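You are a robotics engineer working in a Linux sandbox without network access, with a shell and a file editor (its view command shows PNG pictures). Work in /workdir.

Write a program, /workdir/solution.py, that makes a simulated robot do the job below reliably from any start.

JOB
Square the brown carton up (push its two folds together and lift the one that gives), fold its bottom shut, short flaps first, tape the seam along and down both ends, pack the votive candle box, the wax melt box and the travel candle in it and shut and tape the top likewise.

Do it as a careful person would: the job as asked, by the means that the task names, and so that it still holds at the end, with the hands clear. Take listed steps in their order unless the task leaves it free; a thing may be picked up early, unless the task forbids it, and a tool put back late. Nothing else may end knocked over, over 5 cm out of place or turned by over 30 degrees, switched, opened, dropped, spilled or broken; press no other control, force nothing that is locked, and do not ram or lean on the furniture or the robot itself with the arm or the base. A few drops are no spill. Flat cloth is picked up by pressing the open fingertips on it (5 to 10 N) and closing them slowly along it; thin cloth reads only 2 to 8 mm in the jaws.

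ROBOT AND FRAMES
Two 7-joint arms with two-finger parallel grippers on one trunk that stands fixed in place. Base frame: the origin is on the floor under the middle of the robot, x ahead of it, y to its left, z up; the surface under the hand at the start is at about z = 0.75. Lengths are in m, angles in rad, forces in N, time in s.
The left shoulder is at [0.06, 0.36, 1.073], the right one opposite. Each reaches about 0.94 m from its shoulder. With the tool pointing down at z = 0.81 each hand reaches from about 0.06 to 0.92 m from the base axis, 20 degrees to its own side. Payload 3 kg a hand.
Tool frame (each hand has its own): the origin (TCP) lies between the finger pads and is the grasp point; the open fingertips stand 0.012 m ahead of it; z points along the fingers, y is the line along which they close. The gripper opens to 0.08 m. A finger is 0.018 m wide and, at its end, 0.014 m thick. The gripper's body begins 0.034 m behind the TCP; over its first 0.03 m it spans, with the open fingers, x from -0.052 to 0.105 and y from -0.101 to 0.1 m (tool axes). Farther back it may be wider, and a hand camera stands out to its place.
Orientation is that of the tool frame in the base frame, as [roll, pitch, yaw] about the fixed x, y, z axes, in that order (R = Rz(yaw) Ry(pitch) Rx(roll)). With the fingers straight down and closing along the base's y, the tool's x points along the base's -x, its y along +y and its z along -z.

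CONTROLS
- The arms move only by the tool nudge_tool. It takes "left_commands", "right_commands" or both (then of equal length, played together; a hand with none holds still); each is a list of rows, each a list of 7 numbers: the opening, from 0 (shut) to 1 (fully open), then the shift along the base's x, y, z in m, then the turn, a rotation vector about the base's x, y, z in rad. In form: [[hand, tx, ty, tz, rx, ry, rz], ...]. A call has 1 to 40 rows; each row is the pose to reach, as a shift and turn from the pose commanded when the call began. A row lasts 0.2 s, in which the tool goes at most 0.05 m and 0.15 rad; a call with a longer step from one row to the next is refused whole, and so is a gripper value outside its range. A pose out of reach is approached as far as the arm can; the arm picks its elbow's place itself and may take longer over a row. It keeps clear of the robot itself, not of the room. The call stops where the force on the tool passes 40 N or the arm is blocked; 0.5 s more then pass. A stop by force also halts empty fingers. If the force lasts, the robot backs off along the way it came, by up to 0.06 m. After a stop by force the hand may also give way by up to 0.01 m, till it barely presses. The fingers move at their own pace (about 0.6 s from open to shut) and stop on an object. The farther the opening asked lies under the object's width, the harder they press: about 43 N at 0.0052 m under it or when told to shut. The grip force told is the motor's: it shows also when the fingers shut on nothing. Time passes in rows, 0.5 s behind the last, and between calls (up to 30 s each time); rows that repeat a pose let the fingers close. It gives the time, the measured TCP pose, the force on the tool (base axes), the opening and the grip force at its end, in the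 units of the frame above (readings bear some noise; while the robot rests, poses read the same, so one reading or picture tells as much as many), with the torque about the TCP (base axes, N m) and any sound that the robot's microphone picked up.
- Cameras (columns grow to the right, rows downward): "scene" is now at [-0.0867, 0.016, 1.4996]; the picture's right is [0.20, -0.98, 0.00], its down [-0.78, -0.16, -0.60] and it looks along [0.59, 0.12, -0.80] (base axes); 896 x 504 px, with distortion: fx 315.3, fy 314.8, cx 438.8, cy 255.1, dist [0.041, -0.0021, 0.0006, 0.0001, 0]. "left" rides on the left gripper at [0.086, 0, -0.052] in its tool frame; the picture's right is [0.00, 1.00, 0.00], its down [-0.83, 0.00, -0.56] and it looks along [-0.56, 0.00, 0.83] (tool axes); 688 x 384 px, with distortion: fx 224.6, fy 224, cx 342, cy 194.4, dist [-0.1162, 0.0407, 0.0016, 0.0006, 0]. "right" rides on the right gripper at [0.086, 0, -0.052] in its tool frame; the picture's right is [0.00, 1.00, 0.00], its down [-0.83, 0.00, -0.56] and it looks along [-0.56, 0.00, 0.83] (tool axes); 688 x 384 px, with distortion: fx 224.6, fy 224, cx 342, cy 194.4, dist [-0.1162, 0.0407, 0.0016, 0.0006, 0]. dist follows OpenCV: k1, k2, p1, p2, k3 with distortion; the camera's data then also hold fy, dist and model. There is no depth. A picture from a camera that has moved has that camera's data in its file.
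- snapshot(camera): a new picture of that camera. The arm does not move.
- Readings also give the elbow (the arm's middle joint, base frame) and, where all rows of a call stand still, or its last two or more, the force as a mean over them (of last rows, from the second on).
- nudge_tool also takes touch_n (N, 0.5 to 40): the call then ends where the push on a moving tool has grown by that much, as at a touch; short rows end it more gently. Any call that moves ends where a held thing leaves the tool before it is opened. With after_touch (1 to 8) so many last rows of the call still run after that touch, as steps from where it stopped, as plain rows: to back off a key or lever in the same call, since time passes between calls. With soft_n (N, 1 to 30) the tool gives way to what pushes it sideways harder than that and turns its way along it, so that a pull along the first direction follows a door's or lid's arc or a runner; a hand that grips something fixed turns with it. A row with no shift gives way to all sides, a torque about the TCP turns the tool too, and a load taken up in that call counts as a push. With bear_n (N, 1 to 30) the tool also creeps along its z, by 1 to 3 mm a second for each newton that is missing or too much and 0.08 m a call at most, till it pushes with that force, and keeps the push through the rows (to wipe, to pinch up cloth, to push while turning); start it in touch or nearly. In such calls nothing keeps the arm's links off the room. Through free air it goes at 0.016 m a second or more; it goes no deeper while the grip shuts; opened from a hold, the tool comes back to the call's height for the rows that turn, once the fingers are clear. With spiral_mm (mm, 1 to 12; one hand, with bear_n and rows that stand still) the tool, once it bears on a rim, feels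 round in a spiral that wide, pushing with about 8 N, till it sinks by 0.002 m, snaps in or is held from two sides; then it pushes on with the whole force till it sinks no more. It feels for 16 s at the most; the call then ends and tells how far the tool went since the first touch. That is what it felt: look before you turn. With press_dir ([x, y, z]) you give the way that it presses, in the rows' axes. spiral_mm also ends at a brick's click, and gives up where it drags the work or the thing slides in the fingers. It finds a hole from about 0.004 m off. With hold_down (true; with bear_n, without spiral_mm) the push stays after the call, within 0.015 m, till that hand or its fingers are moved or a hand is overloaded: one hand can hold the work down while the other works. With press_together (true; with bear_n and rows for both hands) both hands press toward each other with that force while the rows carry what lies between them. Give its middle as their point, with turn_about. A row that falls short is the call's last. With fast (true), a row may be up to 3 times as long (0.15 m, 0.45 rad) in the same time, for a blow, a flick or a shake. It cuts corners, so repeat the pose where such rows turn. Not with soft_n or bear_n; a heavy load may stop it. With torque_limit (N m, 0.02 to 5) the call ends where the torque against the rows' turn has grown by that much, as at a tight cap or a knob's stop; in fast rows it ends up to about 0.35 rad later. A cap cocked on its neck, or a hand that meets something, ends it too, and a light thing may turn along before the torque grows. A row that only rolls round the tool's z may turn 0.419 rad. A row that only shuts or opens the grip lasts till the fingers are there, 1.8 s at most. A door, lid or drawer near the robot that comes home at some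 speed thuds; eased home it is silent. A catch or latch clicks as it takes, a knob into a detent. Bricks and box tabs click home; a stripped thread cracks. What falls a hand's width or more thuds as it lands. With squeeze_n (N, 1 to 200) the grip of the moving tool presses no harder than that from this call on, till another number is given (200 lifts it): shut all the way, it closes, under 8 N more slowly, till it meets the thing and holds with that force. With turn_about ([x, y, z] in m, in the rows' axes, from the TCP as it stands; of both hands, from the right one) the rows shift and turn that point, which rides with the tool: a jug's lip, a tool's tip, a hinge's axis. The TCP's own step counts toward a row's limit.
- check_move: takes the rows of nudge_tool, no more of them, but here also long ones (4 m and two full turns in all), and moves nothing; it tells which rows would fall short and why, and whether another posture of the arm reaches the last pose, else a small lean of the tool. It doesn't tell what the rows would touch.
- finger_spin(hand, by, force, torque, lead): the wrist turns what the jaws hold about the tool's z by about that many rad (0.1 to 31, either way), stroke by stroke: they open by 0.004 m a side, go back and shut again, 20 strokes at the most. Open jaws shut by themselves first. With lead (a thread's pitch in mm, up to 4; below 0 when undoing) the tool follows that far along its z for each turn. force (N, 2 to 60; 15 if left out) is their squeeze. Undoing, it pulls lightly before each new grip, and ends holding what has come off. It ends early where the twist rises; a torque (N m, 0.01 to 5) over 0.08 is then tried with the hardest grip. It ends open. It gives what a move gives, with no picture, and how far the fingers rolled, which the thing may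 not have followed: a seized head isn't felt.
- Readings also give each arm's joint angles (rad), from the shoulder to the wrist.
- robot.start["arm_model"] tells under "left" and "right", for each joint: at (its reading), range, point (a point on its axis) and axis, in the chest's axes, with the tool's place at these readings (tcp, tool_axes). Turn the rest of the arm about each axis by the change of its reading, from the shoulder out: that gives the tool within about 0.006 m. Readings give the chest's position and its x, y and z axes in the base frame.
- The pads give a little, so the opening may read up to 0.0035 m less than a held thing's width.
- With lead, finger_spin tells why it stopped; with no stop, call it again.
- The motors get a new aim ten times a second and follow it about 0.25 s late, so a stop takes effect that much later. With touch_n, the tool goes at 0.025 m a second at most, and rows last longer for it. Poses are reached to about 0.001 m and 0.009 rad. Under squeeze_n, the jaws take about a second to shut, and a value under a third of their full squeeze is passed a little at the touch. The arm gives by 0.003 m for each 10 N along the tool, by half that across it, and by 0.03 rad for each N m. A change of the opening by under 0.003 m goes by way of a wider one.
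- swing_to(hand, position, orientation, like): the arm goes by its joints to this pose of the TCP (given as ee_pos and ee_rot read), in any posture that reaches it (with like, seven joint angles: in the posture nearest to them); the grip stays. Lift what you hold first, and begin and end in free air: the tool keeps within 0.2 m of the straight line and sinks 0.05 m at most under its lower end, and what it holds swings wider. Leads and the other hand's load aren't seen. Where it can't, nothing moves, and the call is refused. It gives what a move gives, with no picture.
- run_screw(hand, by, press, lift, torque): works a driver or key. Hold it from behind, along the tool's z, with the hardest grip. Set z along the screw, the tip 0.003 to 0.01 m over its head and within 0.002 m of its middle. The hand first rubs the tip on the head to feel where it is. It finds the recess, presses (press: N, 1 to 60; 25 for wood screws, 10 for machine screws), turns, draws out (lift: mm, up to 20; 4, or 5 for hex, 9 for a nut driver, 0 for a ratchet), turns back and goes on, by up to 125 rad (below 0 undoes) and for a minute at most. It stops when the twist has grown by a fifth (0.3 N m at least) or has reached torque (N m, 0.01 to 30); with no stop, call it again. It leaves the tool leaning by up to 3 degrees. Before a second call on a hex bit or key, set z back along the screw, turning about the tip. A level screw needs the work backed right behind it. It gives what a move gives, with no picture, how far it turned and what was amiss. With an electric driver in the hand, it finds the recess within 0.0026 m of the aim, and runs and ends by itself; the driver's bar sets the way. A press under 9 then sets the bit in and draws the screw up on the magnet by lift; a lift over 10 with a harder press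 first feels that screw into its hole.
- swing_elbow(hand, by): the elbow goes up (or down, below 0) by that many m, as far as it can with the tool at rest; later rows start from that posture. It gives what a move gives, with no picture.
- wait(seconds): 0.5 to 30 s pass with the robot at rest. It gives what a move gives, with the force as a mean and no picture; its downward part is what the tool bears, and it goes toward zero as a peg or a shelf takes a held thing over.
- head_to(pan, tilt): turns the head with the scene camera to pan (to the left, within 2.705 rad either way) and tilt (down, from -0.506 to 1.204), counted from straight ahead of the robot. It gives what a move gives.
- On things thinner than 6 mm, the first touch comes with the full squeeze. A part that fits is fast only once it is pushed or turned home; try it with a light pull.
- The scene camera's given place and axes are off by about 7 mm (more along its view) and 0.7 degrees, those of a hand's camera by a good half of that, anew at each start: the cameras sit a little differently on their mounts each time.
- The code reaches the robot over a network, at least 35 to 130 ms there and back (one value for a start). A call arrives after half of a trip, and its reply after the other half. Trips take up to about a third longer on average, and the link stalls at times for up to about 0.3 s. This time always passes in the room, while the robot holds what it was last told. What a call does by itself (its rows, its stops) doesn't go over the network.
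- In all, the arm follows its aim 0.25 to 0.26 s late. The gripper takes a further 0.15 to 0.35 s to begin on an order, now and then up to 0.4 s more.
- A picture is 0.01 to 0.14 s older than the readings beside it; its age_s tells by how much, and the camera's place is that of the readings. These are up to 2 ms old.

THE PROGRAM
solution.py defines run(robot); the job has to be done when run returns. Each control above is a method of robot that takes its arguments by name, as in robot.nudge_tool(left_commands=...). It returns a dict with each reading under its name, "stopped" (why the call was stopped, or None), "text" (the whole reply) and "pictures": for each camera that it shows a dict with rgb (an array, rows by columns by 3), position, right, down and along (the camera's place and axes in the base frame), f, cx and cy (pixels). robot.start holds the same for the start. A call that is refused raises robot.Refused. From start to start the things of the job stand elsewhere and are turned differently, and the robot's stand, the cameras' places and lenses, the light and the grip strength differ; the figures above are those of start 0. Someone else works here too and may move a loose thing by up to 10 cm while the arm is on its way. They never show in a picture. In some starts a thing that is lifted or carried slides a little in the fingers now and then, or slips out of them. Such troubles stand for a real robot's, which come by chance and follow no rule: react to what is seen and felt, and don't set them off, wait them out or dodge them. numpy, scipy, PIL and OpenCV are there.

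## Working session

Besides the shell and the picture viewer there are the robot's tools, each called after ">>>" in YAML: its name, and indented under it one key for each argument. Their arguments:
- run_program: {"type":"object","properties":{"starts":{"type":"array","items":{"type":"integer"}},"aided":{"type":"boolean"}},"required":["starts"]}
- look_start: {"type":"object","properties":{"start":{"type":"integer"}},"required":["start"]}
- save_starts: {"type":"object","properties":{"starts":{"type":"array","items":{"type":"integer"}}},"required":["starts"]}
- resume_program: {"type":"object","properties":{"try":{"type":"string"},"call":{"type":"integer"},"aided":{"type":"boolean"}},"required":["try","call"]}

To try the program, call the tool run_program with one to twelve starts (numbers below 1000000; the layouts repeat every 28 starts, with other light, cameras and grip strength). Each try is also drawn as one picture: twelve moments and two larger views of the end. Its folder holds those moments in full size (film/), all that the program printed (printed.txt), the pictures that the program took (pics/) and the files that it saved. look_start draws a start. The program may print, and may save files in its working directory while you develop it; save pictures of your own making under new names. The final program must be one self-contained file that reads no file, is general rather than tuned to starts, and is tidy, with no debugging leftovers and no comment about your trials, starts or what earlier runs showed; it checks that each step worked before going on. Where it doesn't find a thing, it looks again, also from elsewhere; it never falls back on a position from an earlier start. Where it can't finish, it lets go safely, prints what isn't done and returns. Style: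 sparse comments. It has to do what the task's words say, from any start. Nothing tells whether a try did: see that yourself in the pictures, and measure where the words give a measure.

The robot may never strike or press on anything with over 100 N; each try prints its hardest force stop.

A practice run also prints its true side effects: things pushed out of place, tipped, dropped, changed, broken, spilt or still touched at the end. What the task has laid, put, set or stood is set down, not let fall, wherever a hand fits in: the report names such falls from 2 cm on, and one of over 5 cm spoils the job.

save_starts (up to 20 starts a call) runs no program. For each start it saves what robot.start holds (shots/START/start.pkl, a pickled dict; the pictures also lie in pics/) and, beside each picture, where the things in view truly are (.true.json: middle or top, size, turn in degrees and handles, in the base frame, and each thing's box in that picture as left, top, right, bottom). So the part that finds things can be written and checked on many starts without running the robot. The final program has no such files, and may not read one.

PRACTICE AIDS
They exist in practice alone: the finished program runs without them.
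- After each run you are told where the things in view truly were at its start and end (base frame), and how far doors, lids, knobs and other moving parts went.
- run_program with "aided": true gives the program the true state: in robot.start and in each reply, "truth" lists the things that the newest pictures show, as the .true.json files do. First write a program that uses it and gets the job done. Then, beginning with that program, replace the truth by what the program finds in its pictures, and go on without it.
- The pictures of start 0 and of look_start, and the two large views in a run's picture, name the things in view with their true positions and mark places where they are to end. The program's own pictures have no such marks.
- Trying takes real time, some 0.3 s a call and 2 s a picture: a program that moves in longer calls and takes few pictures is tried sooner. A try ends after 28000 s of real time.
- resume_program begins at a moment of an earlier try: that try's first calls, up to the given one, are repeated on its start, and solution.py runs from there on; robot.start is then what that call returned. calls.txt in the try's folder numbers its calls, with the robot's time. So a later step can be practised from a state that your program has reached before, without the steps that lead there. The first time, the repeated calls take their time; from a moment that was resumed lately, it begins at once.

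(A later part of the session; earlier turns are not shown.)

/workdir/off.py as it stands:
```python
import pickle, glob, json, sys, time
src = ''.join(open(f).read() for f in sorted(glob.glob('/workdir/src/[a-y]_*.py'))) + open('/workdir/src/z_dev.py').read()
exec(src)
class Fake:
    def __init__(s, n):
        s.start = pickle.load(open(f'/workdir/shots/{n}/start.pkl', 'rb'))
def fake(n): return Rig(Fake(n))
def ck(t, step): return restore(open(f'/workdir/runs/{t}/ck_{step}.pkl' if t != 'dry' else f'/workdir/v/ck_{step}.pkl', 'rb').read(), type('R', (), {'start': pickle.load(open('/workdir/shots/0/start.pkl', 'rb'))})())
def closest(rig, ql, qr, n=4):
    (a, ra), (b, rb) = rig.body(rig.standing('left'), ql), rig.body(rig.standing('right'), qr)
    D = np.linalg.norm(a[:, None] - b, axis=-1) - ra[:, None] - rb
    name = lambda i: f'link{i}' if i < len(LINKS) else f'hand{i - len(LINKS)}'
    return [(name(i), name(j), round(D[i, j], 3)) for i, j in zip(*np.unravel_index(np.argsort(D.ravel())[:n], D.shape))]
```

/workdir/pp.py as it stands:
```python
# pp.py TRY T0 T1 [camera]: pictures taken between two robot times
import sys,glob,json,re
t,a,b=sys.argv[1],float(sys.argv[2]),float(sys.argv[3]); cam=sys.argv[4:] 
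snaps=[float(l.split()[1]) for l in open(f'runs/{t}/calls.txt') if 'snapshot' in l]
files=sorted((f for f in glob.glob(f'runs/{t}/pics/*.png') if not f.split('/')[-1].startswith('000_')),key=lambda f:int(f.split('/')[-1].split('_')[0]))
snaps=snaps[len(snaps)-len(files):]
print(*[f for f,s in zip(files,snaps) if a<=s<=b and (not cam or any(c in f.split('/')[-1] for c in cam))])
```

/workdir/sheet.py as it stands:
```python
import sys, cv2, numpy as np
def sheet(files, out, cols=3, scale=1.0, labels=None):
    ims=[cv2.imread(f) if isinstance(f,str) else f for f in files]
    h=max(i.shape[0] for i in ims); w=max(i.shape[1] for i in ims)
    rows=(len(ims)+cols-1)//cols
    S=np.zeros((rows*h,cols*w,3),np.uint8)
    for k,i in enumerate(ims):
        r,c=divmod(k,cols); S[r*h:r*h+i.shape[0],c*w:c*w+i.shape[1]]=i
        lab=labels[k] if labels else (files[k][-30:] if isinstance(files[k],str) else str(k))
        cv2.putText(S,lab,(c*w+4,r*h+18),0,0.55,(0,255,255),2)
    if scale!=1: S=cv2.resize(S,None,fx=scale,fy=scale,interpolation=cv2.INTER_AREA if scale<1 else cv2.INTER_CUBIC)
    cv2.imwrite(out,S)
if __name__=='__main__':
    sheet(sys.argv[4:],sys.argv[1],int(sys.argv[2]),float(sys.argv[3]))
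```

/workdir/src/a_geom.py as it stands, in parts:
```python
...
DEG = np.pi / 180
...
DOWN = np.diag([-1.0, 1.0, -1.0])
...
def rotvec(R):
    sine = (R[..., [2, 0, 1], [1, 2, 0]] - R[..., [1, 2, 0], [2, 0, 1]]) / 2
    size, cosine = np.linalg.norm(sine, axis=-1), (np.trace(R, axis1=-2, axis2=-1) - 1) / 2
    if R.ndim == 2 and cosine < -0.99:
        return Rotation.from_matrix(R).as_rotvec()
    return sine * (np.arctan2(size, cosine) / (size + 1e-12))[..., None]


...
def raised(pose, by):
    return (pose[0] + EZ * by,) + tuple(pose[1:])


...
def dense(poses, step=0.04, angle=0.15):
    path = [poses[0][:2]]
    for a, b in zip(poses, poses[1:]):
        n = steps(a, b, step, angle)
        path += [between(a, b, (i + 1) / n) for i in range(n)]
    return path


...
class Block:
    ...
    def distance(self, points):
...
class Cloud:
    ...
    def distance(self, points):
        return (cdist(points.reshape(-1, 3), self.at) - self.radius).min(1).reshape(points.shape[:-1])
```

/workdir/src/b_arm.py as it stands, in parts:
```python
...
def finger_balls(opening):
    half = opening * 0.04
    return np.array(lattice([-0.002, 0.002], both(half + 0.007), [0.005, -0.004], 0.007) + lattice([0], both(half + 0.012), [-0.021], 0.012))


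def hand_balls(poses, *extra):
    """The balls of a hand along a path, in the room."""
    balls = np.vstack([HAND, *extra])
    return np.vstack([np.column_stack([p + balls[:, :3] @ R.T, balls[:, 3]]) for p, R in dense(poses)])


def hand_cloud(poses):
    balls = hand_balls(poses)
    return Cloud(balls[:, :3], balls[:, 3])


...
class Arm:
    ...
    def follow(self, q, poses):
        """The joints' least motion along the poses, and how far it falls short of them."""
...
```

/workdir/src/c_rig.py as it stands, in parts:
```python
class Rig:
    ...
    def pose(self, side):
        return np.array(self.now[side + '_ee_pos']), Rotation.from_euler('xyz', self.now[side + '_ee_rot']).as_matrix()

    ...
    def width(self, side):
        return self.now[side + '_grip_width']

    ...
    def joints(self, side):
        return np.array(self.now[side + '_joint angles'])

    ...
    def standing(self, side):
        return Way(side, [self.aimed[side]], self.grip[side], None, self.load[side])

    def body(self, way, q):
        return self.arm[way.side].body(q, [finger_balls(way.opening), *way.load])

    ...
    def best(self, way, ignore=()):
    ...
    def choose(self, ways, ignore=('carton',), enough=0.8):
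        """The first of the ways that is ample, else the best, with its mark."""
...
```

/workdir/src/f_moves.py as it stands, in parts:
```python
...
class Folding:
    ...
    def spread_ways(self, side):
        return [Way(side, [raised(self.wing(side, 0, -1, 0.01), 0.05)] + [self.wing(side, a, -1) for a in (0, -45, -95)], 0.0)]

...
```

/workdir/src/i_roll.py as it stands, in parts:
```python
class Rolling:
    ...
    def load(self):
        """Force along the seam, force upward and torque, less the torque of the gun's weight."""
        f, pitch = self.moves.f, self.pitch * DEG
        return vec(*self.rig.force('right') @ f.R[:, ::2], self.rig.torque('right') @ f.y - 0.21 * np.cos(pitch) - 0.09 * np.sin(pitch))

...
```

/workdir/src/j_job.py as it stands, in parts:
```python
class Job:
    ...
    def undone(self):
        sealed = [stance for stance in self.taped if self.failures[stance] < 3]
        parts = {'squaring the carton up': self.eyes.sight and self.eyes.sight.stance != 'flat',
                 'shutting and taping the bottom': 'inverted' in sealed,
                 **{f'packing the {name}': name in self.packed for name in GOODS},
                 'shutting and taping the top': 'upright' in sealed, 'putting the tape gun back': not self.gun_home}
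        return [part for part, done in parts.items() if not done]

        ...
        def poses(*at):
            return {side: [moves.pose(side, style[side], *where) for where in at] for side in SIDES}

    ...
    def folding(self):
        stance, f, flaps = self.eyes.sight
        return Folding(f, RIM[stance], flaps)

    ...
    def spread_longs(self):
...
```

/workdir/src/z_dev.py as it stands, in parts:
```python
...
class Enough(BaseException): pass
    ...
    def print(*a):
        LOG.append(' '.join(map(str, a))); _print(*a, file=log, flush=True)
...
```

```bash
cd /workdir && for s in 35 36 40 43 44 45 50 52 53 54; do echo "--- $s $(grep -m1 '^site' runs/072_start$s/log.txt)"; grep -E "SEE (inverted|upright).*(shut|v)|^[0-9]+ top " runs/072_start$s/log.txt | sed -E 's/ err.* v ([-0-9 ]*)\[(....).*/ v \1 \2/; s/top \[.*@/top @/' | awk '{printf "%s | ", $0} END {print ""}' | sed -E 's/SEE //g; s/0\.([0-9]{3})[0-9]/\1/g; s/inverted/I/g; s/upright/U/g; s/ v [-0-9 ]*(inve|upri)//g; s/ v [-0-9 ]*shut/ shut/g' | cut -c1-700; done
```

```text
--- 35 site (0.5100, 0.0850, 3.0) turning (0.5100, 0.0850, 3.0)
213 I (509, 088, 93.5) | 244 I (513, 086, 3.7) | 270 I (514, 088, 2.7) | 316 I (512, 086, 1.9) shut | 377 top @2,-1,-1.9 | 487 I (518, 088, 3.9) | 585 U (510, 085, 2.1) | 609 U (510, 088, 1.8) | 704 U (511, 089, 2.2) | 722 U (509, 089, 1.7) | 750 U (509, 089, 3.5) | 798 U (505, 091, 4.1) shut | 860 top @3,-1,2.3 | 970 U (509, 093, 3.8) | 
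--- 36 site (0.5850, 0.0550, 3.0) turning (0.5850, 0.0550, 3.0)
167 I (584, 057, 93.0) | 201 I (592, 054, 3.4) | 226 I (592, 057, 2.6) | 280 I (601, 058, 1.5) shut | 343 top @1,-1,0.5 | 459 I (607, 058, 4.5) | 563 U (586, 055, 3.3) | 589 U (584, 056, 3.6) | 683 U (583, 056, 3.7) | 701 U (583, 056, 3.9) | 726 U (583, 055, 4.6) | 774 U (581, 056, 5.0) shut | 834 top @1,-1,2.1 | 944 U (585, 056, 4.9) | 
--- 40 site (0.4800, 0.0850, 3.0) turning (0.4800, 0.0850, 3.0)
169 I (479, 087, 92.8) | 191 I (484, 085, 2.5) | 215 I (485, 089, 1.6) | 262 I (483, 091, -0.3) shut | 326 top @1,-1,-0.5 | 432 I (486, 091, 2.2) | 539 U (479, 084, 1.5) | 559 U (479, 084, 1.5) | 706 U (480, 084, 1.4) | 724 U (479, 085, 1.3) | 748 U (478, 086, 1.6) | 795 U (478, 090, 2.7) shut | 858 top @0,-2,2.5 | 961 U (478, 089, 2.6) | 
--- 43 site (0.4950, 0.0550, 3.0) turning (0.4950, 0.0550, 3.0)
158 I (495, 057, 93.2) | 191 I (502, 054, 3.1) | 216 I (506, 056, 2.6) | 259 I (497, 061, 2.1) shut | 387 I (495, 065, 0.9) | 418 I (496, 068, -1.1) shut | 482 top @1,0,-1.3 | 595 I (503, 067, 2.3) | 695 U (496, 054, 2.4) | 724 U (496, 056, 2.3) | 754 U (496, 056, 2.3) | 800 U (496, 056, 2.4) | 846 U (496, 056, 2.3) | 988 U (496, 056, 2.3) | 1008 U (495, 055, 2.2) | 1026 U (509, 086, 2.7) | 1051 U (507, 087, 3.7) | 1103 U (501, 088, 4.7) shut | 1186 top @1,-1,2.1 | 1297 U (504, 088, 4.3) | 
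--- 44 site (0.5100, 0.0850, 3.0) turning (0.5100, 0.0850, 3.0)
145 I (510, 085, 93.1) | 178 I (516, 083, 2.8) | 208 I (514, 086, 2.2) | 258 I (522, 087, 1.1) shut | 329 top @2,1,-2.7 | 449 I (526, 087, 2.4) | 553 U (511, 084, 2.4) | 578 U (510, 085, 2.9) | 672 U (510, 085, 2.8) | 691 U (509, 085, 2.5) | 716 U (509, 085, 3.2) | 767 U (508, 087, 3.4) shut | 834 top @1,0,2.2 | 946 U (511, 088, 3.4) | 
--- 45 site (0.4800, 0.0700, 3.0) turning (0.4800, 0.0700, 3.0)
217 I (480, 070, 92.9) | 239 I (485, 068, 3.0) | 264 I (486, 071, 1.9) | 312 I (485, 070, 0.6) shut | 384 top @1,2,-1.4 | 490 I (488, 072, 2.2) | 589 U (481, 067, 1.2) | 609 U (480, 068, 1.3) | 633 U (481, 068, 1.3) | 664 U (481, 068, 1.2) | 694 U (481, 068, 1.1) | 840 U (481, 068, 1.3) | 860 U (479, 067, 1.1) | 884 U (480, 068, 2.2) | 931 U (478, 069, 2.3) shut | 999 top @3,1,2.5 | 1103 U (481, 069, 2.4) | 
--- 50 site (0.5850, -0.3050, 16.9) turning (0.5850, -0.3050, 16.9)
261 I (584, -306, 106.8) | 295 I (589, -303, 16.5) | 327 I (590, -301, 13.9) | 374 I (583, -297, 14.6) shut | 436 top @3,-0,0.7 | 544 I (589, -296, 17.2) | 656 U (581, -307, 14.6) | 673 U (582, -309, 14.8) | 813 U (582, -309, 15.2) | 830 U (581, -308, 14.7) | 862 U (582, -310, 15.0) | 910 U (579, -309, 15.3) shut | 1072 U (577, -307, 13.5) | 1099 U (575, -307, 13.9) shut | 1162 top @2,1,2.3 | 1265 U (581, -305, 13.8) | 
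--- 52 site (0.4950, 0.0550, 3.0) turning (0.4950, 0.0550, 3.0)
246 I (497, 053, 93.0) | 277 I (500, 050, 3.1) | 303 I (500, 052, 1.7) | 348 I (497, 052, -0.3) shut | 481 top @-0,3,-0.1 | 592 I (499, 053, 2.5) | 700 U (498, 052, 2.3) | 720 U (499, 050, 2.1) | 872 U (499, 050, 2.3) | 895 U (497, 050, 2.3) | 921 U (497, 051, 4.2) | 970 U (495, 051, 4.5) shut | 1034 top @0,2,2.3 | 1146 U (497, 052, 4.4) | 
--- 53 site (0.4950, 0.0850, 3.0) turning (0.4950, 0.0850, 3.0)
164 I (496, 085, 93.5) | 196 I (498, 083, 2.6) | 225 I (499, 087, 1.4) | 275 I (506, 089, -0.9) shut | 339 top @3,1,-1.5 | 452 I (509, 090, 0.8) | 560 U (494, 081, 1.7) | 583 U (494, 081, 2.2) | 699 U (494, 080, 2.1) | 718 U (493, 080, 1.9) | 744 U (495, 079, 3.0) | 794 U (494, 080, 2.9) shut | 860 top @3,2,2.3 | 970 U (497, 082, 2.8) | 
--- 54 site (0.4950, 0.0700, 3.0) turning (0.4950, 0.0700, 3.0)
182 I (494, 069, 92.8) | 214 I (501, 068, 2.6) | 241 I (499, 070, 1.2) | 286 I (507, 070, 0.4) shut | 354 top @2,0,-2.0 | 462 I (510, 071, 2.2) | 564 U (495, 068, 1.6) | 587 U (494, 065, 1.7) | 688 U (494, 065, 1.7) | 710 U (493, 065, 1.5) | 735 U (492, 065, 3.6) | 785 U (492, 069, 2.9) shut | 851 top @3,0,2.7 | 957 U (495, 069, 3.1) | 
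```

```bash
cd /workdir && cat > t12.py <<'E'
from off import *
for t,c,c2 in (('072_start45','17spread_longs','18review'),('072_start43','20spread_longs','21review'),('072_start44',None,None),('072_start53',None,None),('072_start36',None,None)):
    if c is None:
        c=glob.glob(f'runs/{t}/ck_*spread_longs.pkl')[0].split('ck_')[1][:-4]; c2=str(int(c[:-12])+1)+'review'
    job = ck(t,c); rig=job.rig; fo=job.folding()
    print(t,'before',rig.joints('left').round(2), rig.joints('right').round(2))
    j2=ck(t,c2); print('  after',j2.rig.joints('left').round(2), np.round(j2.rig.now['left_elbow'],2), j2.rig.joints('right').round(2), np.round(j2.rig.now['right_elbow'],2))
    w=fo.spread_ways('left')[0]
    way=rig.choose(fo.spread_ways('right'))[1]
    w=w._replace(shun=(hand_cloud(way.poses),))
    m,tr=rig.best(w,('carton',))
    for k in range(3): print('   ',m[k].round(2),rig.marks[:,k].round(1),tr[k,0].round(2),tr[k,-1].round(2))
E
python t12.py; sed -n 92,98p runs/072_start45/log.txt | cut -c1-200
```

```text
072_start45 before [ 0.35 -0.47 -0.05  2.54  0.17  1.02 -1.3 ] [ 1.52 -0.39 -0.9   2.33 -0.19  0.97 -0.88]
  after [ 1.41 -0.37 -1.06  2.56 -0.    0.64 -1.19] [0.12 0.45 1.38] [ 1.63  0.   -1.02  2.34  0.48  0.66 -1.34] [ 0.13 -0.31  1.39]
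    1.14 [1.5 1.4 1.8 6.7 2.  1.5 8.3] [ 0.39 -0.09  0.07  2.51  0.55  0.63 -1.52] [ 0.34  0.12  0.03  2.58  0.83  0.44 -1.94]
    1.14 [1.5 1.4 1.8 6.7 2.  1.5 8.3] [ 0.37 -0.09  0.09  2.51  0.55  0.63 -1.53] [ 0.32  0.12  0.05  2.58  0.83  0.44 -1.94]
    1.14 [1.5 1.4 1.8 6.7 2.  1.4 8.3] [ 0.32 -0.09  0.14  2.51  0.56  0.64 -1.53] [ 0.27  0.12  0.1   2.58  0.82  0.43 -1.93]
072_start43 before [ 0.37 -0.41 -0.05  2.49  0.17  1.   -1.28] [ 1.3  -0.3  -0.74  2.32 -0.07  0.96 -1.  ]
  after [ 1.55 -0.36 -1.18  2.51 -0.03  0.64 -1.13] [0.14 0.44 1.38] [ 1.34  0.03 -0.76  2.31  0.52  0.69 -1.42] [ 0.13 -0.3   1.39]
    1.15 [1.6 1.4 1.8 7.6 2.  1.5 8.7] [ 0.37 -0.05  0.1   2.46  0.54  0.62 -1.49] [ 0.31  0.16  0.08  2.53  0.81  0.43 -1.89]
    1.15 [1.6 1.4 1.8 7.6 2.  1.4 8.6] [ 0.55 -0.05 -0.08  2.46  0.53  0.62 -1.48] [ 0.49  0.16 -0.1   2.53  0.85  0.45 -1.92]
    1.15 [1.6 1.4 1.8 7.6 2.  1.4 8.6] [ 0.6  -0.05 -0.13  2.46  0.53  0.62 -1.47] [ 0.54  0.16 -0.15  2.53  0.86  0.45 -1.92]
072_start44 before [ 0.31 -0.38 -0.07  2.46  0.17  1.02 -1.36] [ 2.12  0.87 -1.87  2.15  1.01  1.42 -1.72]
  after [ 0.37 -0.13 -0.06  2.47  0.49  0.73 -1.57] [0.1  0.35 1.4 ] [ 0.83  0.1  -0.23  2.21  0.51  0.7  -1.38] [ 0.15 -0.29  1.38]
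    1.15 [1.7 1.6 1.8 5.2 2.  1.4 8.1] [ 0.48 -0.04 -0.08  2.45  0.53  0.65 -1.54] [ 0.41  0.17 -0.11  2.51  0.82  0.48 -1.96]
    1.15 [1.7 1.5 1.8 5.2 2.  1.5 8.1] [ 0.33 -0.04  0.07  2.45  0.54  0.66 -1.55] [ 0.26  0.17  0.04  2.51  0.78  0.47 -1.93]
    1.15 [1.7 1.5 1.8 5.2 2.  1.4 8.2] [ 0.26 -0.04  0.14  2.45  0.54  0.66 -1.55] [ 0.2   0.17  0.1   2.51  0.76  0.46 -1.92]
072_start53 before [ 0.05 -0.44  0.18  2.51  0.29  1.04 -1.44] [ 1.69 -0.36 -1.04  2.27 -0.2   0.97 -0.86]
  after [ 0.14 -0.17  0.19  2.52  0.55  0.74 -1.61] [0.09 0.34 1.4 ] [ 0.89  0.06 -0.26  2.26  0.5   0.68 -1.35] [ 0.14 -0.3   1.38]
    1.17 [1.5 1.5 2.7 5.4 2.  1.4 8.1] [ 0.21 -0.08  0.21  2.49  0.56  0.65 -1.56] [ 0.15  0.14  0.17  2.56  0.78  0.44 -1.93]
    1.17 [1.5 1.5 2.7 5.4 2.  1.4 8.1] [ 0.09 -0.08  0.32  2.49  0.58  0.66 -1.57] [ 0.04  0.14  0.28  2.56  0.75  0.43 -1.91]
    1.17 [1.5 1.5 2.7 5.4 2.  1.4 8.1] [ 0.3  -0.08  0.12  2.49  0.55  0.65 -1.55] [ 0.24  0.14  0.08  2.56  0.8   0.45 -1.94]
072_start36 before [ 2.01  0.51 -1.9   2.18  0.7   1.22 -1.73] [ 1.39  0.03 -0.96  2.04  0.22  1.03 -1.3 ]
  after [ 1.59  0.4  -1.35  2.16  0.9   0.99 -1.8 ] [0.14 0.22 1.36] [-0.13  0.3   0.65  2.01  0.21  0.75 -1.28] [ 0.22 -0.33  1.36]
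    1.21 [2.7 1.8 2.7 7.6 2.  1.  6.5] [ 1.43  0.36 -1.1   2.14  0.88  0.88 -1.73] [ 1.18  0.54 -0.92  2.21  1.16  0.82 -2.07]
    1.21 [2.7 1.8 2.7 7.6 2.  1.  6.5] [ 1.43  0.36 -1.1   2.14  0.87  0.88 -1.72] [ 1.18  0.54 -0.92  2.21  1.16  0.82 -2.07]
    1.21 [2.7 1.8 2.7 7.6 2.  1.  6.5] [ 1.42  0.35 -1.08  2.14  0.86  0.87 -1.72] [ 1.17  0.53 -0.9   2.21  1.15  0.81 -2.07]
== 17spread_longs call 359 t 589
  vacant 0.001
  AUDIT 596 apart -0.003 (12, 12)
  AUDIT 604 left limit 0.40 agility 0.15 ['head -0.025', 'walls -0.025', 'leaflets -0.025', 'wax melt box -0.025', 'travel candle -0.025', 'clutter -0.025', 'votive candle box -0.025']
== 18review call 367 t 607
609 SEE upright (0.4809, 0.0681, 1.3) err 0,-0,-0.1 v -2 -46 -47 -1 0 [upri n325 a0.81 f0.54] B= Tf-47 Tk-47 sq87
== 19pack call 371 t 609
```

```bash
cd /workdir && cat > t12.py <<'E'
from off import *
def worst(rig,side,q):
    at,r=rig.body(rig.standing(side),q); o=[]
    for n,bl in rig.room.items():
        for k,b in enumerate(bl):
            d=b.distance(at)-r; o.append((round(d.min(),3),n,k,int(d.argmin()),at[d.argmin()].round(2)))
    return sorted(o,key=lambda x:x[0])[:2]
for t,cs in (('072_start45',('17spread_longs','18review','19pack','20review','22pack')),('072_start43',('20spread_longs','21review','22pack','23review'))):
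    for c in cs:
        job=ck(t,c); rig=job.rig; print(t,c,rig.joints('left').round(2),np.round(rig.now['left_elbow'],2),rig.pose('left')[0].round(2),worst(rig,'left',rig.joints('left')))
    print(job.eyes.table)
E
python t12.py; grep -n -A12 "def blocks_of" src/e_things.py; awk '$0 ~ /^3(59|6[0-9]|7[0-3])/' runs/072_start45/calls.txt | cut -c1-220
```

```text
072_start45 17spread_longs [ 0.35 -0.47 -0.05  2.54  0.17  1.02 -1.3 ] [-0.    0.39  1.39] [0.44 0.22 1.08] [(0.032, 'walls', 3, 6, array([0.01, 0.44, 1.39])), (0.067, 'walls', 0, 6, array([0.01, 0.44, 1.39]))]
072_start45 18review [ 1.41 -0.37 -1.06  2.56 -0.    0.64 -1.19] [0.12 0.45 1.38] [0.48 0.16 0.99] [(-0.025, 'walls', 3, 6, array([0.14, 0.5 , 1.36])), (0.01, 'walls', 0, 6, array([0.14, 0.5 , 1.36]))]
072_start45 19pack [ 1.42 -0.37 -1.06  2.56  0.    0.64 -1.19] [0.12 0.45 1.38] [0.48 0.16 0.99] [(-0.025, 'walls', 3, 6, array([0.14, 0.5 , 1.36])), (0.01, 'walls', 0, 6, array([0.14, 0.5 , 1.36]))]
072_start45 20review [ 1.21 -0.42 -0.84  2.51  0.    0.78 -1.17] [0.09 0.46 1.39] [0.48 0.17 1.04] [(-0.032, 'walls', 3, 6, array([0.11, 0.5 , 1.37])), (0.003, 'walls', 0, 6, array([0.11, 0.5 , 1.37]))]
072_start45 22pack [ 1.21 -0.42 -0.84  2.51  0.    0.78 -1.17] [0.09 0.46 1.39] [0.48 0.17 1.04] [(-0.032, 'walls', 3, 6, array([0.11, 0.5 , 1.37])), (0.003, 'walls', 0, 6, array([0.11, 0.5 , 1.37]))]
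(0.3030, 0.5900, 0.0)
072_start43 20spread_longs [ 0.37 -0.41 -0.05  2.49  0.17  1.   -1.28] [0.01 0.38 1.4 ] [0.46 0.2  1.08] [(0.038, 'walls', 3, 6, array([0.03, 0.43, 1.39])), (0.072, 'walls', 2, 1, array([0.06, 0.36, 1.07]))]
072_start43 21review [ 1.55 -0.36 -1.18  2.51 -0.03  0.64 -1.13] [0.14 0.44 1.38] [0.49 0.15 0.99] [(-0.02, 'walls', 3, 6, array([0.15, 0.49, 1.36])), (0.015, 'walls', 0, 6, array([0.15, 0.49, 1.36]))]
072_start43 22pack [ 1.56 -0.36 -1.18  2.51 -0.03  0.64 -1.13] [0.14 0.44 1.38] [0.49 0.15 0.99] [(-0.019, 'walls', 3, 6, array([0.16, 0.49, 1.36])), (0.016, 'walls', 0, 6, array([0.16, 0.49, 1.36]))]
072_start43 23review [ 1.41 -0.46 -1.02  2.45 -0.11  0.79 -1.05] [0.11 0.47 1.37] [0.49 0.16 1.05] [(-0.045, 'walls', 3, 6, array([0.13, 0.52, 1.35])), (-0.01, 'walls', 0, 6, array([0.13, 0.52, 1.35]))]
(0.3030, 0.5900, 0.0)
153:def blocks_of(name, frame):
154-    if name in GOODS:
155-        long, wide, tall = GOODS[name][1]
156-        return [Block(frame, both(long / 2), both(wide / 2), (0, tall))]
157-    if name == 'tape gun':
158-        return [Block(frame, (-0.127, 0.023), (-0.012, 0.03), (0, 0.045)), Block(frame, (0.011, 0.119), (-0.027, 0.081), (0, 0.056)),
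159-                Block(frame, (0.013, 0.181), (-0.045, 0), (0, 0.058))]
160-    if name == 'leaflet':
161-        return [Block(frame, (0, 0.193), both(0.21), (0, 0.265), 0.364)]
162-    window = [Block(frame, (-1, 1), (-0.082, 1), (0.205, 0.27)), Block(frame, (-1, 0.4), (-0.04, 1), (0.27, 2))]
163-    return [Block(frame, (-1, 1), (-0.005, 1), (-1, 2)), Block(frame, (0.7, 2), (-3, 1), (-1, 2))] + window
164-
165-
359 589.2 s snapshot
360 592.6 s nudge_tool
361 596.5 s nudge_tool
362 596.6 s snapshot
363 596.7 s snapshot
364 596.9 s snapshot
365 600.0 s nudge_tool
366 604.1 s nudge_tool
367 607.2 s nudge_tool
368 608.7 s nudge_tool
369 611.0 s snapshot
370 611.2 s snapshot
371 611.3 s snapshot
372 615.9 s nudge_tool
373 618.9 s snapshot
```

```bash
cd /workdir && grep -n -B6 -A8 "STOP" runs/072_start35/log.txt | cut -c1-210 | tail -32; grep -n -B3 -A3 "no clear way" runs/072_start35/log.txt | cut -c1-200; python pp.py 072_start35 925 972 | head -20; awk '$2>=925 && $2<=975' runs/072_start35/calls.txt | tr '\n' ';'
```

```text
144-860 top [0.0961 0.11  ] rips 5 98 38 reach 0.1684 L -4,-3,19 R 1,0,4 Bf90 Br90 Tf90 Tk90 Tl90 Tr90 @3,-1,2.3
145-930 near wall [-0.1129  0.0462] rips 20 L 2,-1,10 R -7,-1,-2 Bf90 Br90 Tf90 Tk90 Tl90 Tr90 @4,-0,1.9
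146-  TEXT 939 ['heard: snap']
147-939 cut 47 L 0,-2,11 R 1,0,-5 Bf90 Br90 Tf90 Tk90 Tl90 Tr90 @5,-0,2.3
148-== 31lay_gun call 586 t 940
149-  held [-11.4  -0.2   6.5] [11.8 -0.1] 21 0.42
150:  STOP 960.4 stopped in row 6 (right hand): the force on the tool passed its limit at 54 N (the readings are from after the [('right', array([ 0.0095,  0.0005, -0.0922]))]
151-Trouble in lay_gun: stopped in row 6 (right hand): the force on the tool passed its limit at 54 N (the readings are from after the stop); the commanded pose is now the measured one
152-  RETRY 960 lay_gun:2132 go:371 
153-== 32review call 604 t 965
154-970 SEE upright (0.5092, 0.0931, 3.8) err -1,2,0.1 v -2 90 87 86 90 [upri n334 a0.83 f0.71; upri n275 a0.83 f0.61; upri n437 a0.88 f0.88] Bk90 Tf90 Tk90 Tl90 Tr90 sq87
155-970 SEE tape (0.6294, -0.2866, 24.9) err -2,0,-0.1 [tape n100 a0.85 f0.85]
156-  tail [0.6 0.6 0.6 0.7 0.7 0.7 0.6 0.6 0.7 0.6 0.6 0.6 0.6 0.6 0.6]
157-  tail [0.7 0.6 0.6 0.6 0.6 0.5 0.5 0.5 0.4 0.4 0.4 0.4 0.3 0.3 0.3]
158-  tape [1.05 1.03 1.26 1.31 1.27 1.3  1.25] [0.65 0.66 0.61 0.61]
11-== 2square call 4 t 11
12-flat (0.4814, 0.0862, 4.8) to (0.4814, 0.0862, 4.8)
13-49 SEE flat (0.4817, 0.0860, 4.8) err -1,1,0.2 v [flat n569 a0.90 f0.84] sq2
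14:Trouble in square: there is no clear way for the left arm
15-  RETRY 67 square:1932 enter_both:487 enter:481 
16-== 3review call 14 t 76
17-85 SEE flat (0.4825, 0.0869, 4.5) err 0,2,-0.1 v [flat n521 a0.88 f0.82] sq2
runs/072_start35/pics/619_right.png runs/072_start35/pics/633_scene.png runs/072_start35/pics/634_left.png runs/072_start35/pics/635_right.png runs/072_start35/pics/640_scene.png runs/072_start35/pics/641_left.png runs/072_start35/pics/642_right.png
573 925.3 s nudge_tool;574 926.4 s nudge_tool;575 927.6 s nudge_tool;576 928.7 s nudge_tool;577 929.9 s nudge_tool;578 931.7 s nudge_tool;579 932.4 s nudge_tool;580 933.2 s nudge_tool;581 933.9 s nudge_tool;582 934.7 s nudge_tool;583 935.5 s nudge_tool;584 937.0 s nudge_tool;585 938.6 s nudge_tool;586 939.8 s nudge_tool;587 939.8 s snapshot;588 943.5 s nudge_tool;589 946.3 s swing_to;590 948.3 s swing_to;591 951.6 s swing_to;592 952.4 s nudge_tool;593 954.0 s nudge_tool;594 954.8 s nudge_tool;595 955.5 s nudge_tool;596 956.3 s nudge_tool;597 957.1 s nudge_tool;598 958.6 s nudge_tool;599 960.4 s nudge_tool;600 960.4 s snapshot;601 960.6 s snapshot;602 960.7 s snapshot;603 961.8 s wait;604 965.0 s nudge_tool;605 966.8 s nudge_tool;606 969.9 s nudge_tool;607 970.0 s snapshot;608 970.1 s snapshot;609 970.2 s snapshot;610 974.7 s nudge_tool;611 974.8 s snapshot;
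```

```bash
cd /workdir && grep -n -B5 -A6 "STOP" runs/072_start52/log.txt | cut -c1-210 | head -40;  python pp.py 072_start52 55 72; for s in 43 50; do grep -n -B7 -A1 "did not take" runs/072_start$s/log.txt | cut -c1-200; done
```

```text
10-site (0.4950, 0.0550, 3.0) turning (0.4950, 0.0550, 3.0)
11-== 2square call 5 t 14
12-flat (0.6606, 0.1317, 8.6) to (0.5234, 0.0865, 0.0)
13-47 SEE flat (0.6606, 0.1323, 8.6) err 2,-1,-0.0 v [flat n515 a0.89 f0.85] sq2
14-  vacant 0.000
15:  STOP 64.2 stopped in row 5 (left hand): the force on the tool passed its limit at 40 N (the readings are from after the  [('left', array([ 0.0017, -0.0007,  0.0079])), ('right', array([-0.0002, -0.0013,  0
16-Trouble in square: stopped in row 5 (left hand): the force on the tool passed its limit at 40 N (the readings are from after the stop); the commanded pose is now the measured one
17-  RETRY 64 square:1929 lay_flat:1913 drag:1921 go:371 
18-== 3review call 24 t 69
19-79 SEE flat (0.6604, 0.1328, 8.7) err 2,-0,0.1 v [flat n550 a0.94 f0.89] sq2
20-== 4square call 32 t 79
21-flat (0.6604, 0.1328, 8.7) to (0.5778, 0.1945, 24.0)
runs/072_start52/pics/020_scene.png runs/072_start52/pics/021_left.png runs/072_start52/pics/022_right.png runs/072_start52/pics/024_scene.png runs/072_start52/pics/025_left.png runs/072_start52/pics/026_right.png
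54-    (0.4921, 0.0644, 4.7) [0.0021 0.0012 0.0201] [-1. -2. 60. 50. 50.]
55-259 SEE inverted (0.4973, 0.0617, 2.1) err -1,2,-0.7 v 2 90 90 90 90 [shut n102 a0.88 f0.51; shut n77 a0.76 f0.46; shut n89 a0.86 f0.55] B= sq87
56-270 SEE tape (0.4574, -0.2190, 9.4) err 0,2,0.4 [tape n217 a0.96 f0.94]
57-  held [ 1.8 -0.6 -1.5] [0.9 0.2] 78 0.96
58-284 gun 0.0221 31.7 L -4,0,15 R -1,0,-4 B= sq87 @1,-2,-1.7
59-  held [ 8.4 -0.9  3.9] [-3.   0.2] 88 0.86
60-  held [-5.4 -1.8  1.2] [-0.8 -0.1] 74 0.91
61:Trouble in seal: the tape did not take
62-  RETRY 355 seal:2068 tape:2142 up_far_end:1724 
156-  held [ 4.4 -1.1  3.4] [-2.6 -0.3] 62 0.78
157-964 SEE tape (0.4015, -0.5661, 332.5) err -1,1,-0.5 [tape n186 a0.94 f0.87]
158-967 SEE tape (0.4011, -0.5662, 332.5) err -2,1,-0.5 [tape n185 a0.95 f0.87]
159-  held [ 6.2 -1.5  2.1] [-2.6 -0.6] 66 0.81
160-980 gun 0.0218 41.9 L -1,0,10 R -1,1,-4 Bf90 Br90 Tf90 Tk90 Tl90 Tr90 sq87 @3,0,2.8
161-  held [ 2.2 -1.5 -2.1] [ 2.  -0.3] 68 0.78
162-  held [ 3.3 -1.6 -2.8] [ 2.4 -0.5] 72 0.8
163:Trouble in seal: the tape did not take
164-  RETRY 1039 seal:2068 tape:2142 up_far_end:1724 
```

```bash
cd /workdir && python sheet.py v/a.png 2 1.0 runs/072_start35/pics/619_right.png runs/072_start35/pics/635_right.png runs/072_start52/pics/025_left.png runs/072_start52/pics/024_scene.png
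```

```text
(no output)
```

View /workdir/v/a.png

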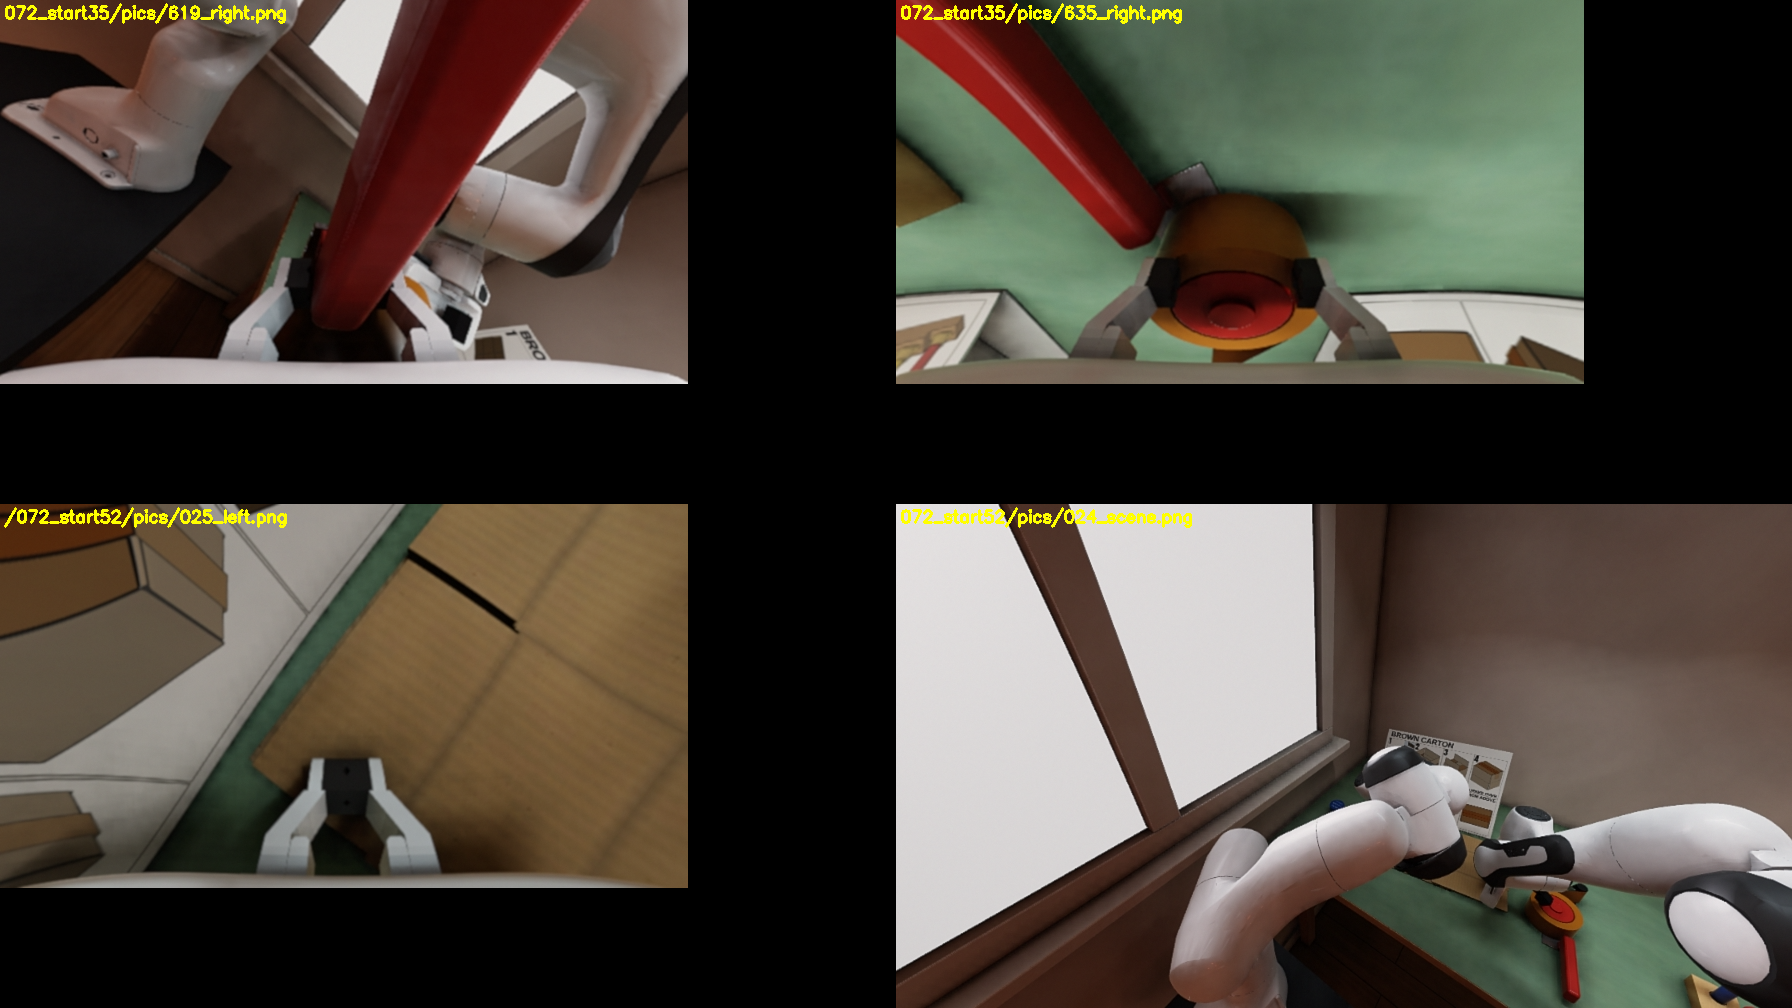

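```bash
cd /workdir && grep -n -E "SEE tape|held|gun " runs/072_start35/log.txt | cut -c1-150; ls runs/072_start35/pics | awk -F_ '$1>470 && $1<640' | tr '\n' ' '; grep -E "^(59[2-9]|58[4-8]) " runs/072_start35/calls.txt; python - <<'E'
from off import *
for c in ('31lay_gun','32review'):
    j=ck('072_start35',c); r=j.rig; print(c, r.width('right'), r.pose('right')[0].round(3), (rotvec(r.pose('right')[1]@DOWN.T)/DEG).round(0), r.joints('right').round(2), r.pose('left')[0].round(3), j.gun_home, j.eyes.leaflets, r.now['right_grip_force'])
E
python sheet.py v/a.png 2 1.0 runs/072_start35/pics/633_scene.png runs/072_start35/pics/634_left.png $(ls runs/072_start35/pics/*_right.png | awk -F'[/_]' '$5>470 && $5<600' | tail -2)
```

```text
2:11 SEE tape (0.6251, -0.2349, -0.4) err -2,0,-0.4 [wax  n84 a0.86 f0.85 m0.87; trav n51 a0.64 f0.64 m0.93; all n1973 a0.93 f0.89]
56:277 held L -2,1,7 R 1,1,0 Bl91 Br91 sq87 @1,-3,-0.5
60:316 seam held L -4,1,17 R 0,0,1 B= sq87 @1,-3,-0.2
65:326 SEE tape (0.6272, -0.2339, 0.1) err 0,1,0.1 [tape n187 a0.87 f0.86]
66:  held [ 4.4 -1.4 -1.7] [1.7 0.3] 74 0.9
67:340 gun 0.0218 30.5 L -3,0,19 R 0,0,-2 B= sq87 @2,-1,-1.9
68:  held [-0.4  0.9  0.4] [1.7 0.6] 76 0.84
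73:== 14lay_gun call 268 t 458
74:  held [-7.7 -0.6  4.9] [4.9 0.3] 25 0.56
75:482 SEE tape (0.6268, -0.2332, 0.3) err -0,1,0.3 [tape n190 a0.87 f0.87]
131:757 held L -1,0,6 R 1,-1,1 B= Tk-5 Tl92 Tr91 sq87 @-2,-2,0.2
135:798 seam held L -4,-2,18 R 0,1,0 B= Tf90 Tk90 Tl90 Tr90 sq87 @-2,1,0.5
140:806 SEE tape (0.6276, -0.2335, 0.2) err 1,1,0.2 [tape n198 a0.90 f0.90]
141:  held [ 3.7 -0.9 -3.1] [1.8 1. ] 65 0.87
142:820 gun 0.0217 30.4 L -4,-3,20 R -1,0,-4 Bf90 Br90 Tf90 Tk90 Tl90 Tr90 sq87 @3,-1,2.3
143:  held [-0.1  0.9 -0.4] [0.8 0.3] 65 0.78
148:== 31lay_gun call 586 t 940
149:  held [-11.4  -0.2   6.5] [11.8 -0.1] 21 0.42
155:970 SEE tape (0.6294, -0.2866, 24.9) err -2,0,-0.1 [tape n100 a0.85 f0.85]
159:== 33take_gun call 613 t 980
160:984 SEE tape (0.6307, -0.2859, 25.4) err -1,1,0.4 [tape n211 a0.94 f0.94]
161:  held [-0.3 -1.4 -1.7] [0.6 1.3] 69 0.87
162:998 gun 0.0219 29.8 L 0,0,0 R 0,-1,-4 Tf90 Tk90 Tl90 Tr90 sq87 @1,-2,-0.1
163:== 34lay_gun call 623 t 998
164:  held [ 0.2 -1.4 -2.3] [ 1.3 -0.2] 77 0.93
165:1015 SEE tape (0.6284, -0.2326, 0.4) err 0,1,0.4 [tape n193 a0.89 f0.88]
472_scene.json 472_scene.png 473_left.json 473_left.png 495_scene.json 495_scene.png 496_right.json 496_right.png 498_right.json 498_right.png 499_scene.json 499_scene.png 504_right.json 504_right.png 508_right.json 508_right.png 619_right.json 619_right.png 633_scene.json 633_scene.png 634_left.json 634_left.png 635_right.json 635_right.png 584 937.0 s nudge_tool
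585 938.6 s nudge_tool
586 939.8 s nudge_tool
587 939.8 s snapshot
588 943.5 s nudge_tool
592 952.4 s nudge_tool
593 954.0 s nudge_tool
594 954.8 s nudge_tool
595 955.5 s nudge_tool
596 956.3 s nudge_tool
597 957.1 s nudge_tool
598 958.6 s nudge_tool
599 960.4 s nudge_tool
31lay_gun 0.0259 [0.284 0.076 1.038] [ 83.  40. -33.] [-0.82  1.14  1.68  2.59  2.22  0.33 -1.06] [0.53  0.155 0.915] (0.6276, -0.2335, 0.2) [(0.7374, 0.0891, 0.5), (0.7437, -0.6769, -2.5)] 30.4
32review 0.0561 [ 0.635 -0.233  1.049] [-0.  3.  0.] [-0.14  0.18  0.38  1.9  -0.07  1.12  0.26] [0.53  0.168 1.05 ] (0.6276, -0.2335, 0.2) [(0.7374, 0.0891, 0.5), (0.7437, -0.6769, -2.5)] 0.1
```

View /workdir/v/a.png

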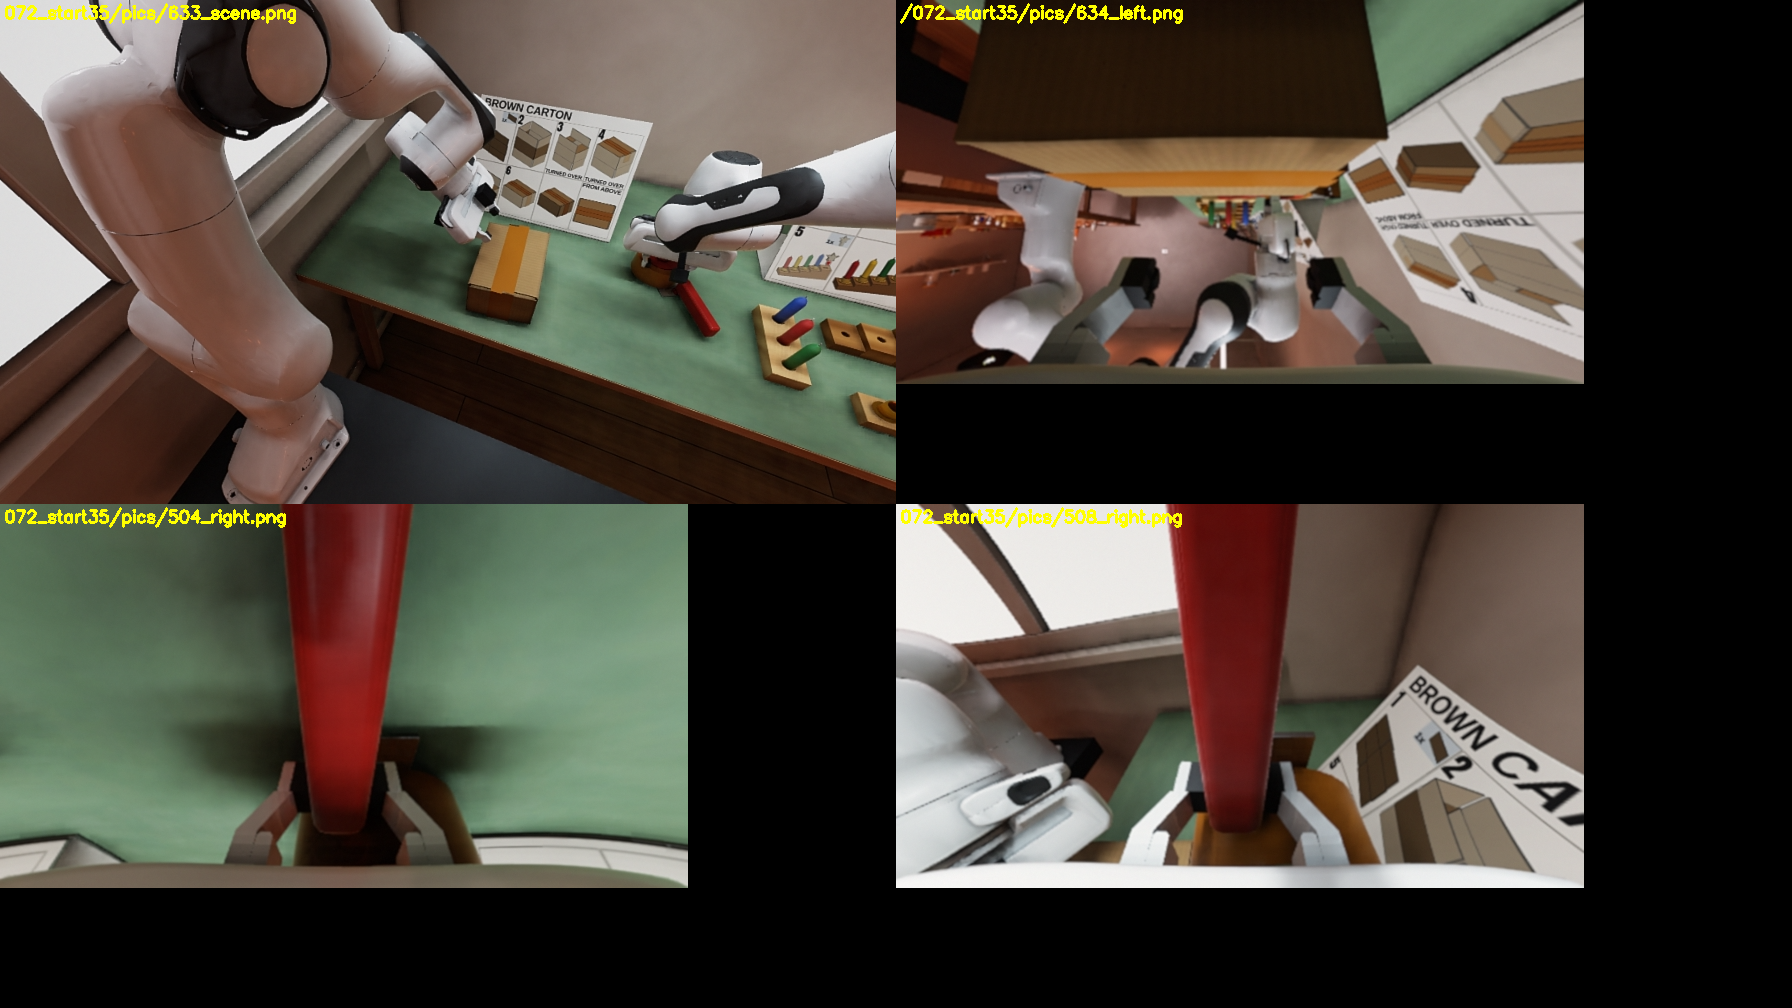

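```bash
cd /workdir && python - <<'E'
from off import *
j=ck('072_start52','3review'); r=j.rig; print(j.eyes.leaflets, j.eyes.table, j.eyes.carton)
print([ (t['name'],t['centre'],t['yaw'],t.get('size')) for t in pickle.load(open('shots/24/start.pkl','rb')).get('truth',[]) if 'leaf' in t['name']])
for f in glob.glob('shots/24/pics/*.true.json'):
    for t in json.load(open(f)):
        if 'leaf' in t['name']: print(t)
    break
w=r.entered['left']; print([p[0].round(3) for p in w.poses[:3]], w.poses[1][1].round(2))
p=raised(w.poses[1],0.012); b=hand_balls([p],finger_balls(0))
for n,bl in r.room.items():
    for k in bl:
        d=k.distance(b[:,:3])-b[:,3]
        if d.min()<0.03: print(n,d.min().round(3),d.argmin(),b[d.argmin()].round(3))
c=json.load(open('runs/072_start52/pics/025_left.json')); print(c)
q=r.arm['left'].follow(r.joints('left')[None],dense([r.pose('left'),p]))[0]
at,rad=r.body(w,q[0,-1]); 
for n,bl in r.room.items():
    for k in bl:
        d=k.distance(at)-rad
        if d.min()<0.03: print(n,d.min().round(3),d.argmin(),at[d.argmin()].round(3))
E
grep -n "truly" runs/072_start52/printed.txt | head -2
```

```text
[(0.7853, 0.2436, 12.0), (0.7430, -0.6120, -2.0)] (0.3530, 0.6400, 0.0) (0.6606, 0.1323, 8.6)
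[]Traceback (most recent call last):
  File "<stdin>", line 6, in <module>
TypeError: string indices must be integers, not 'str'
```

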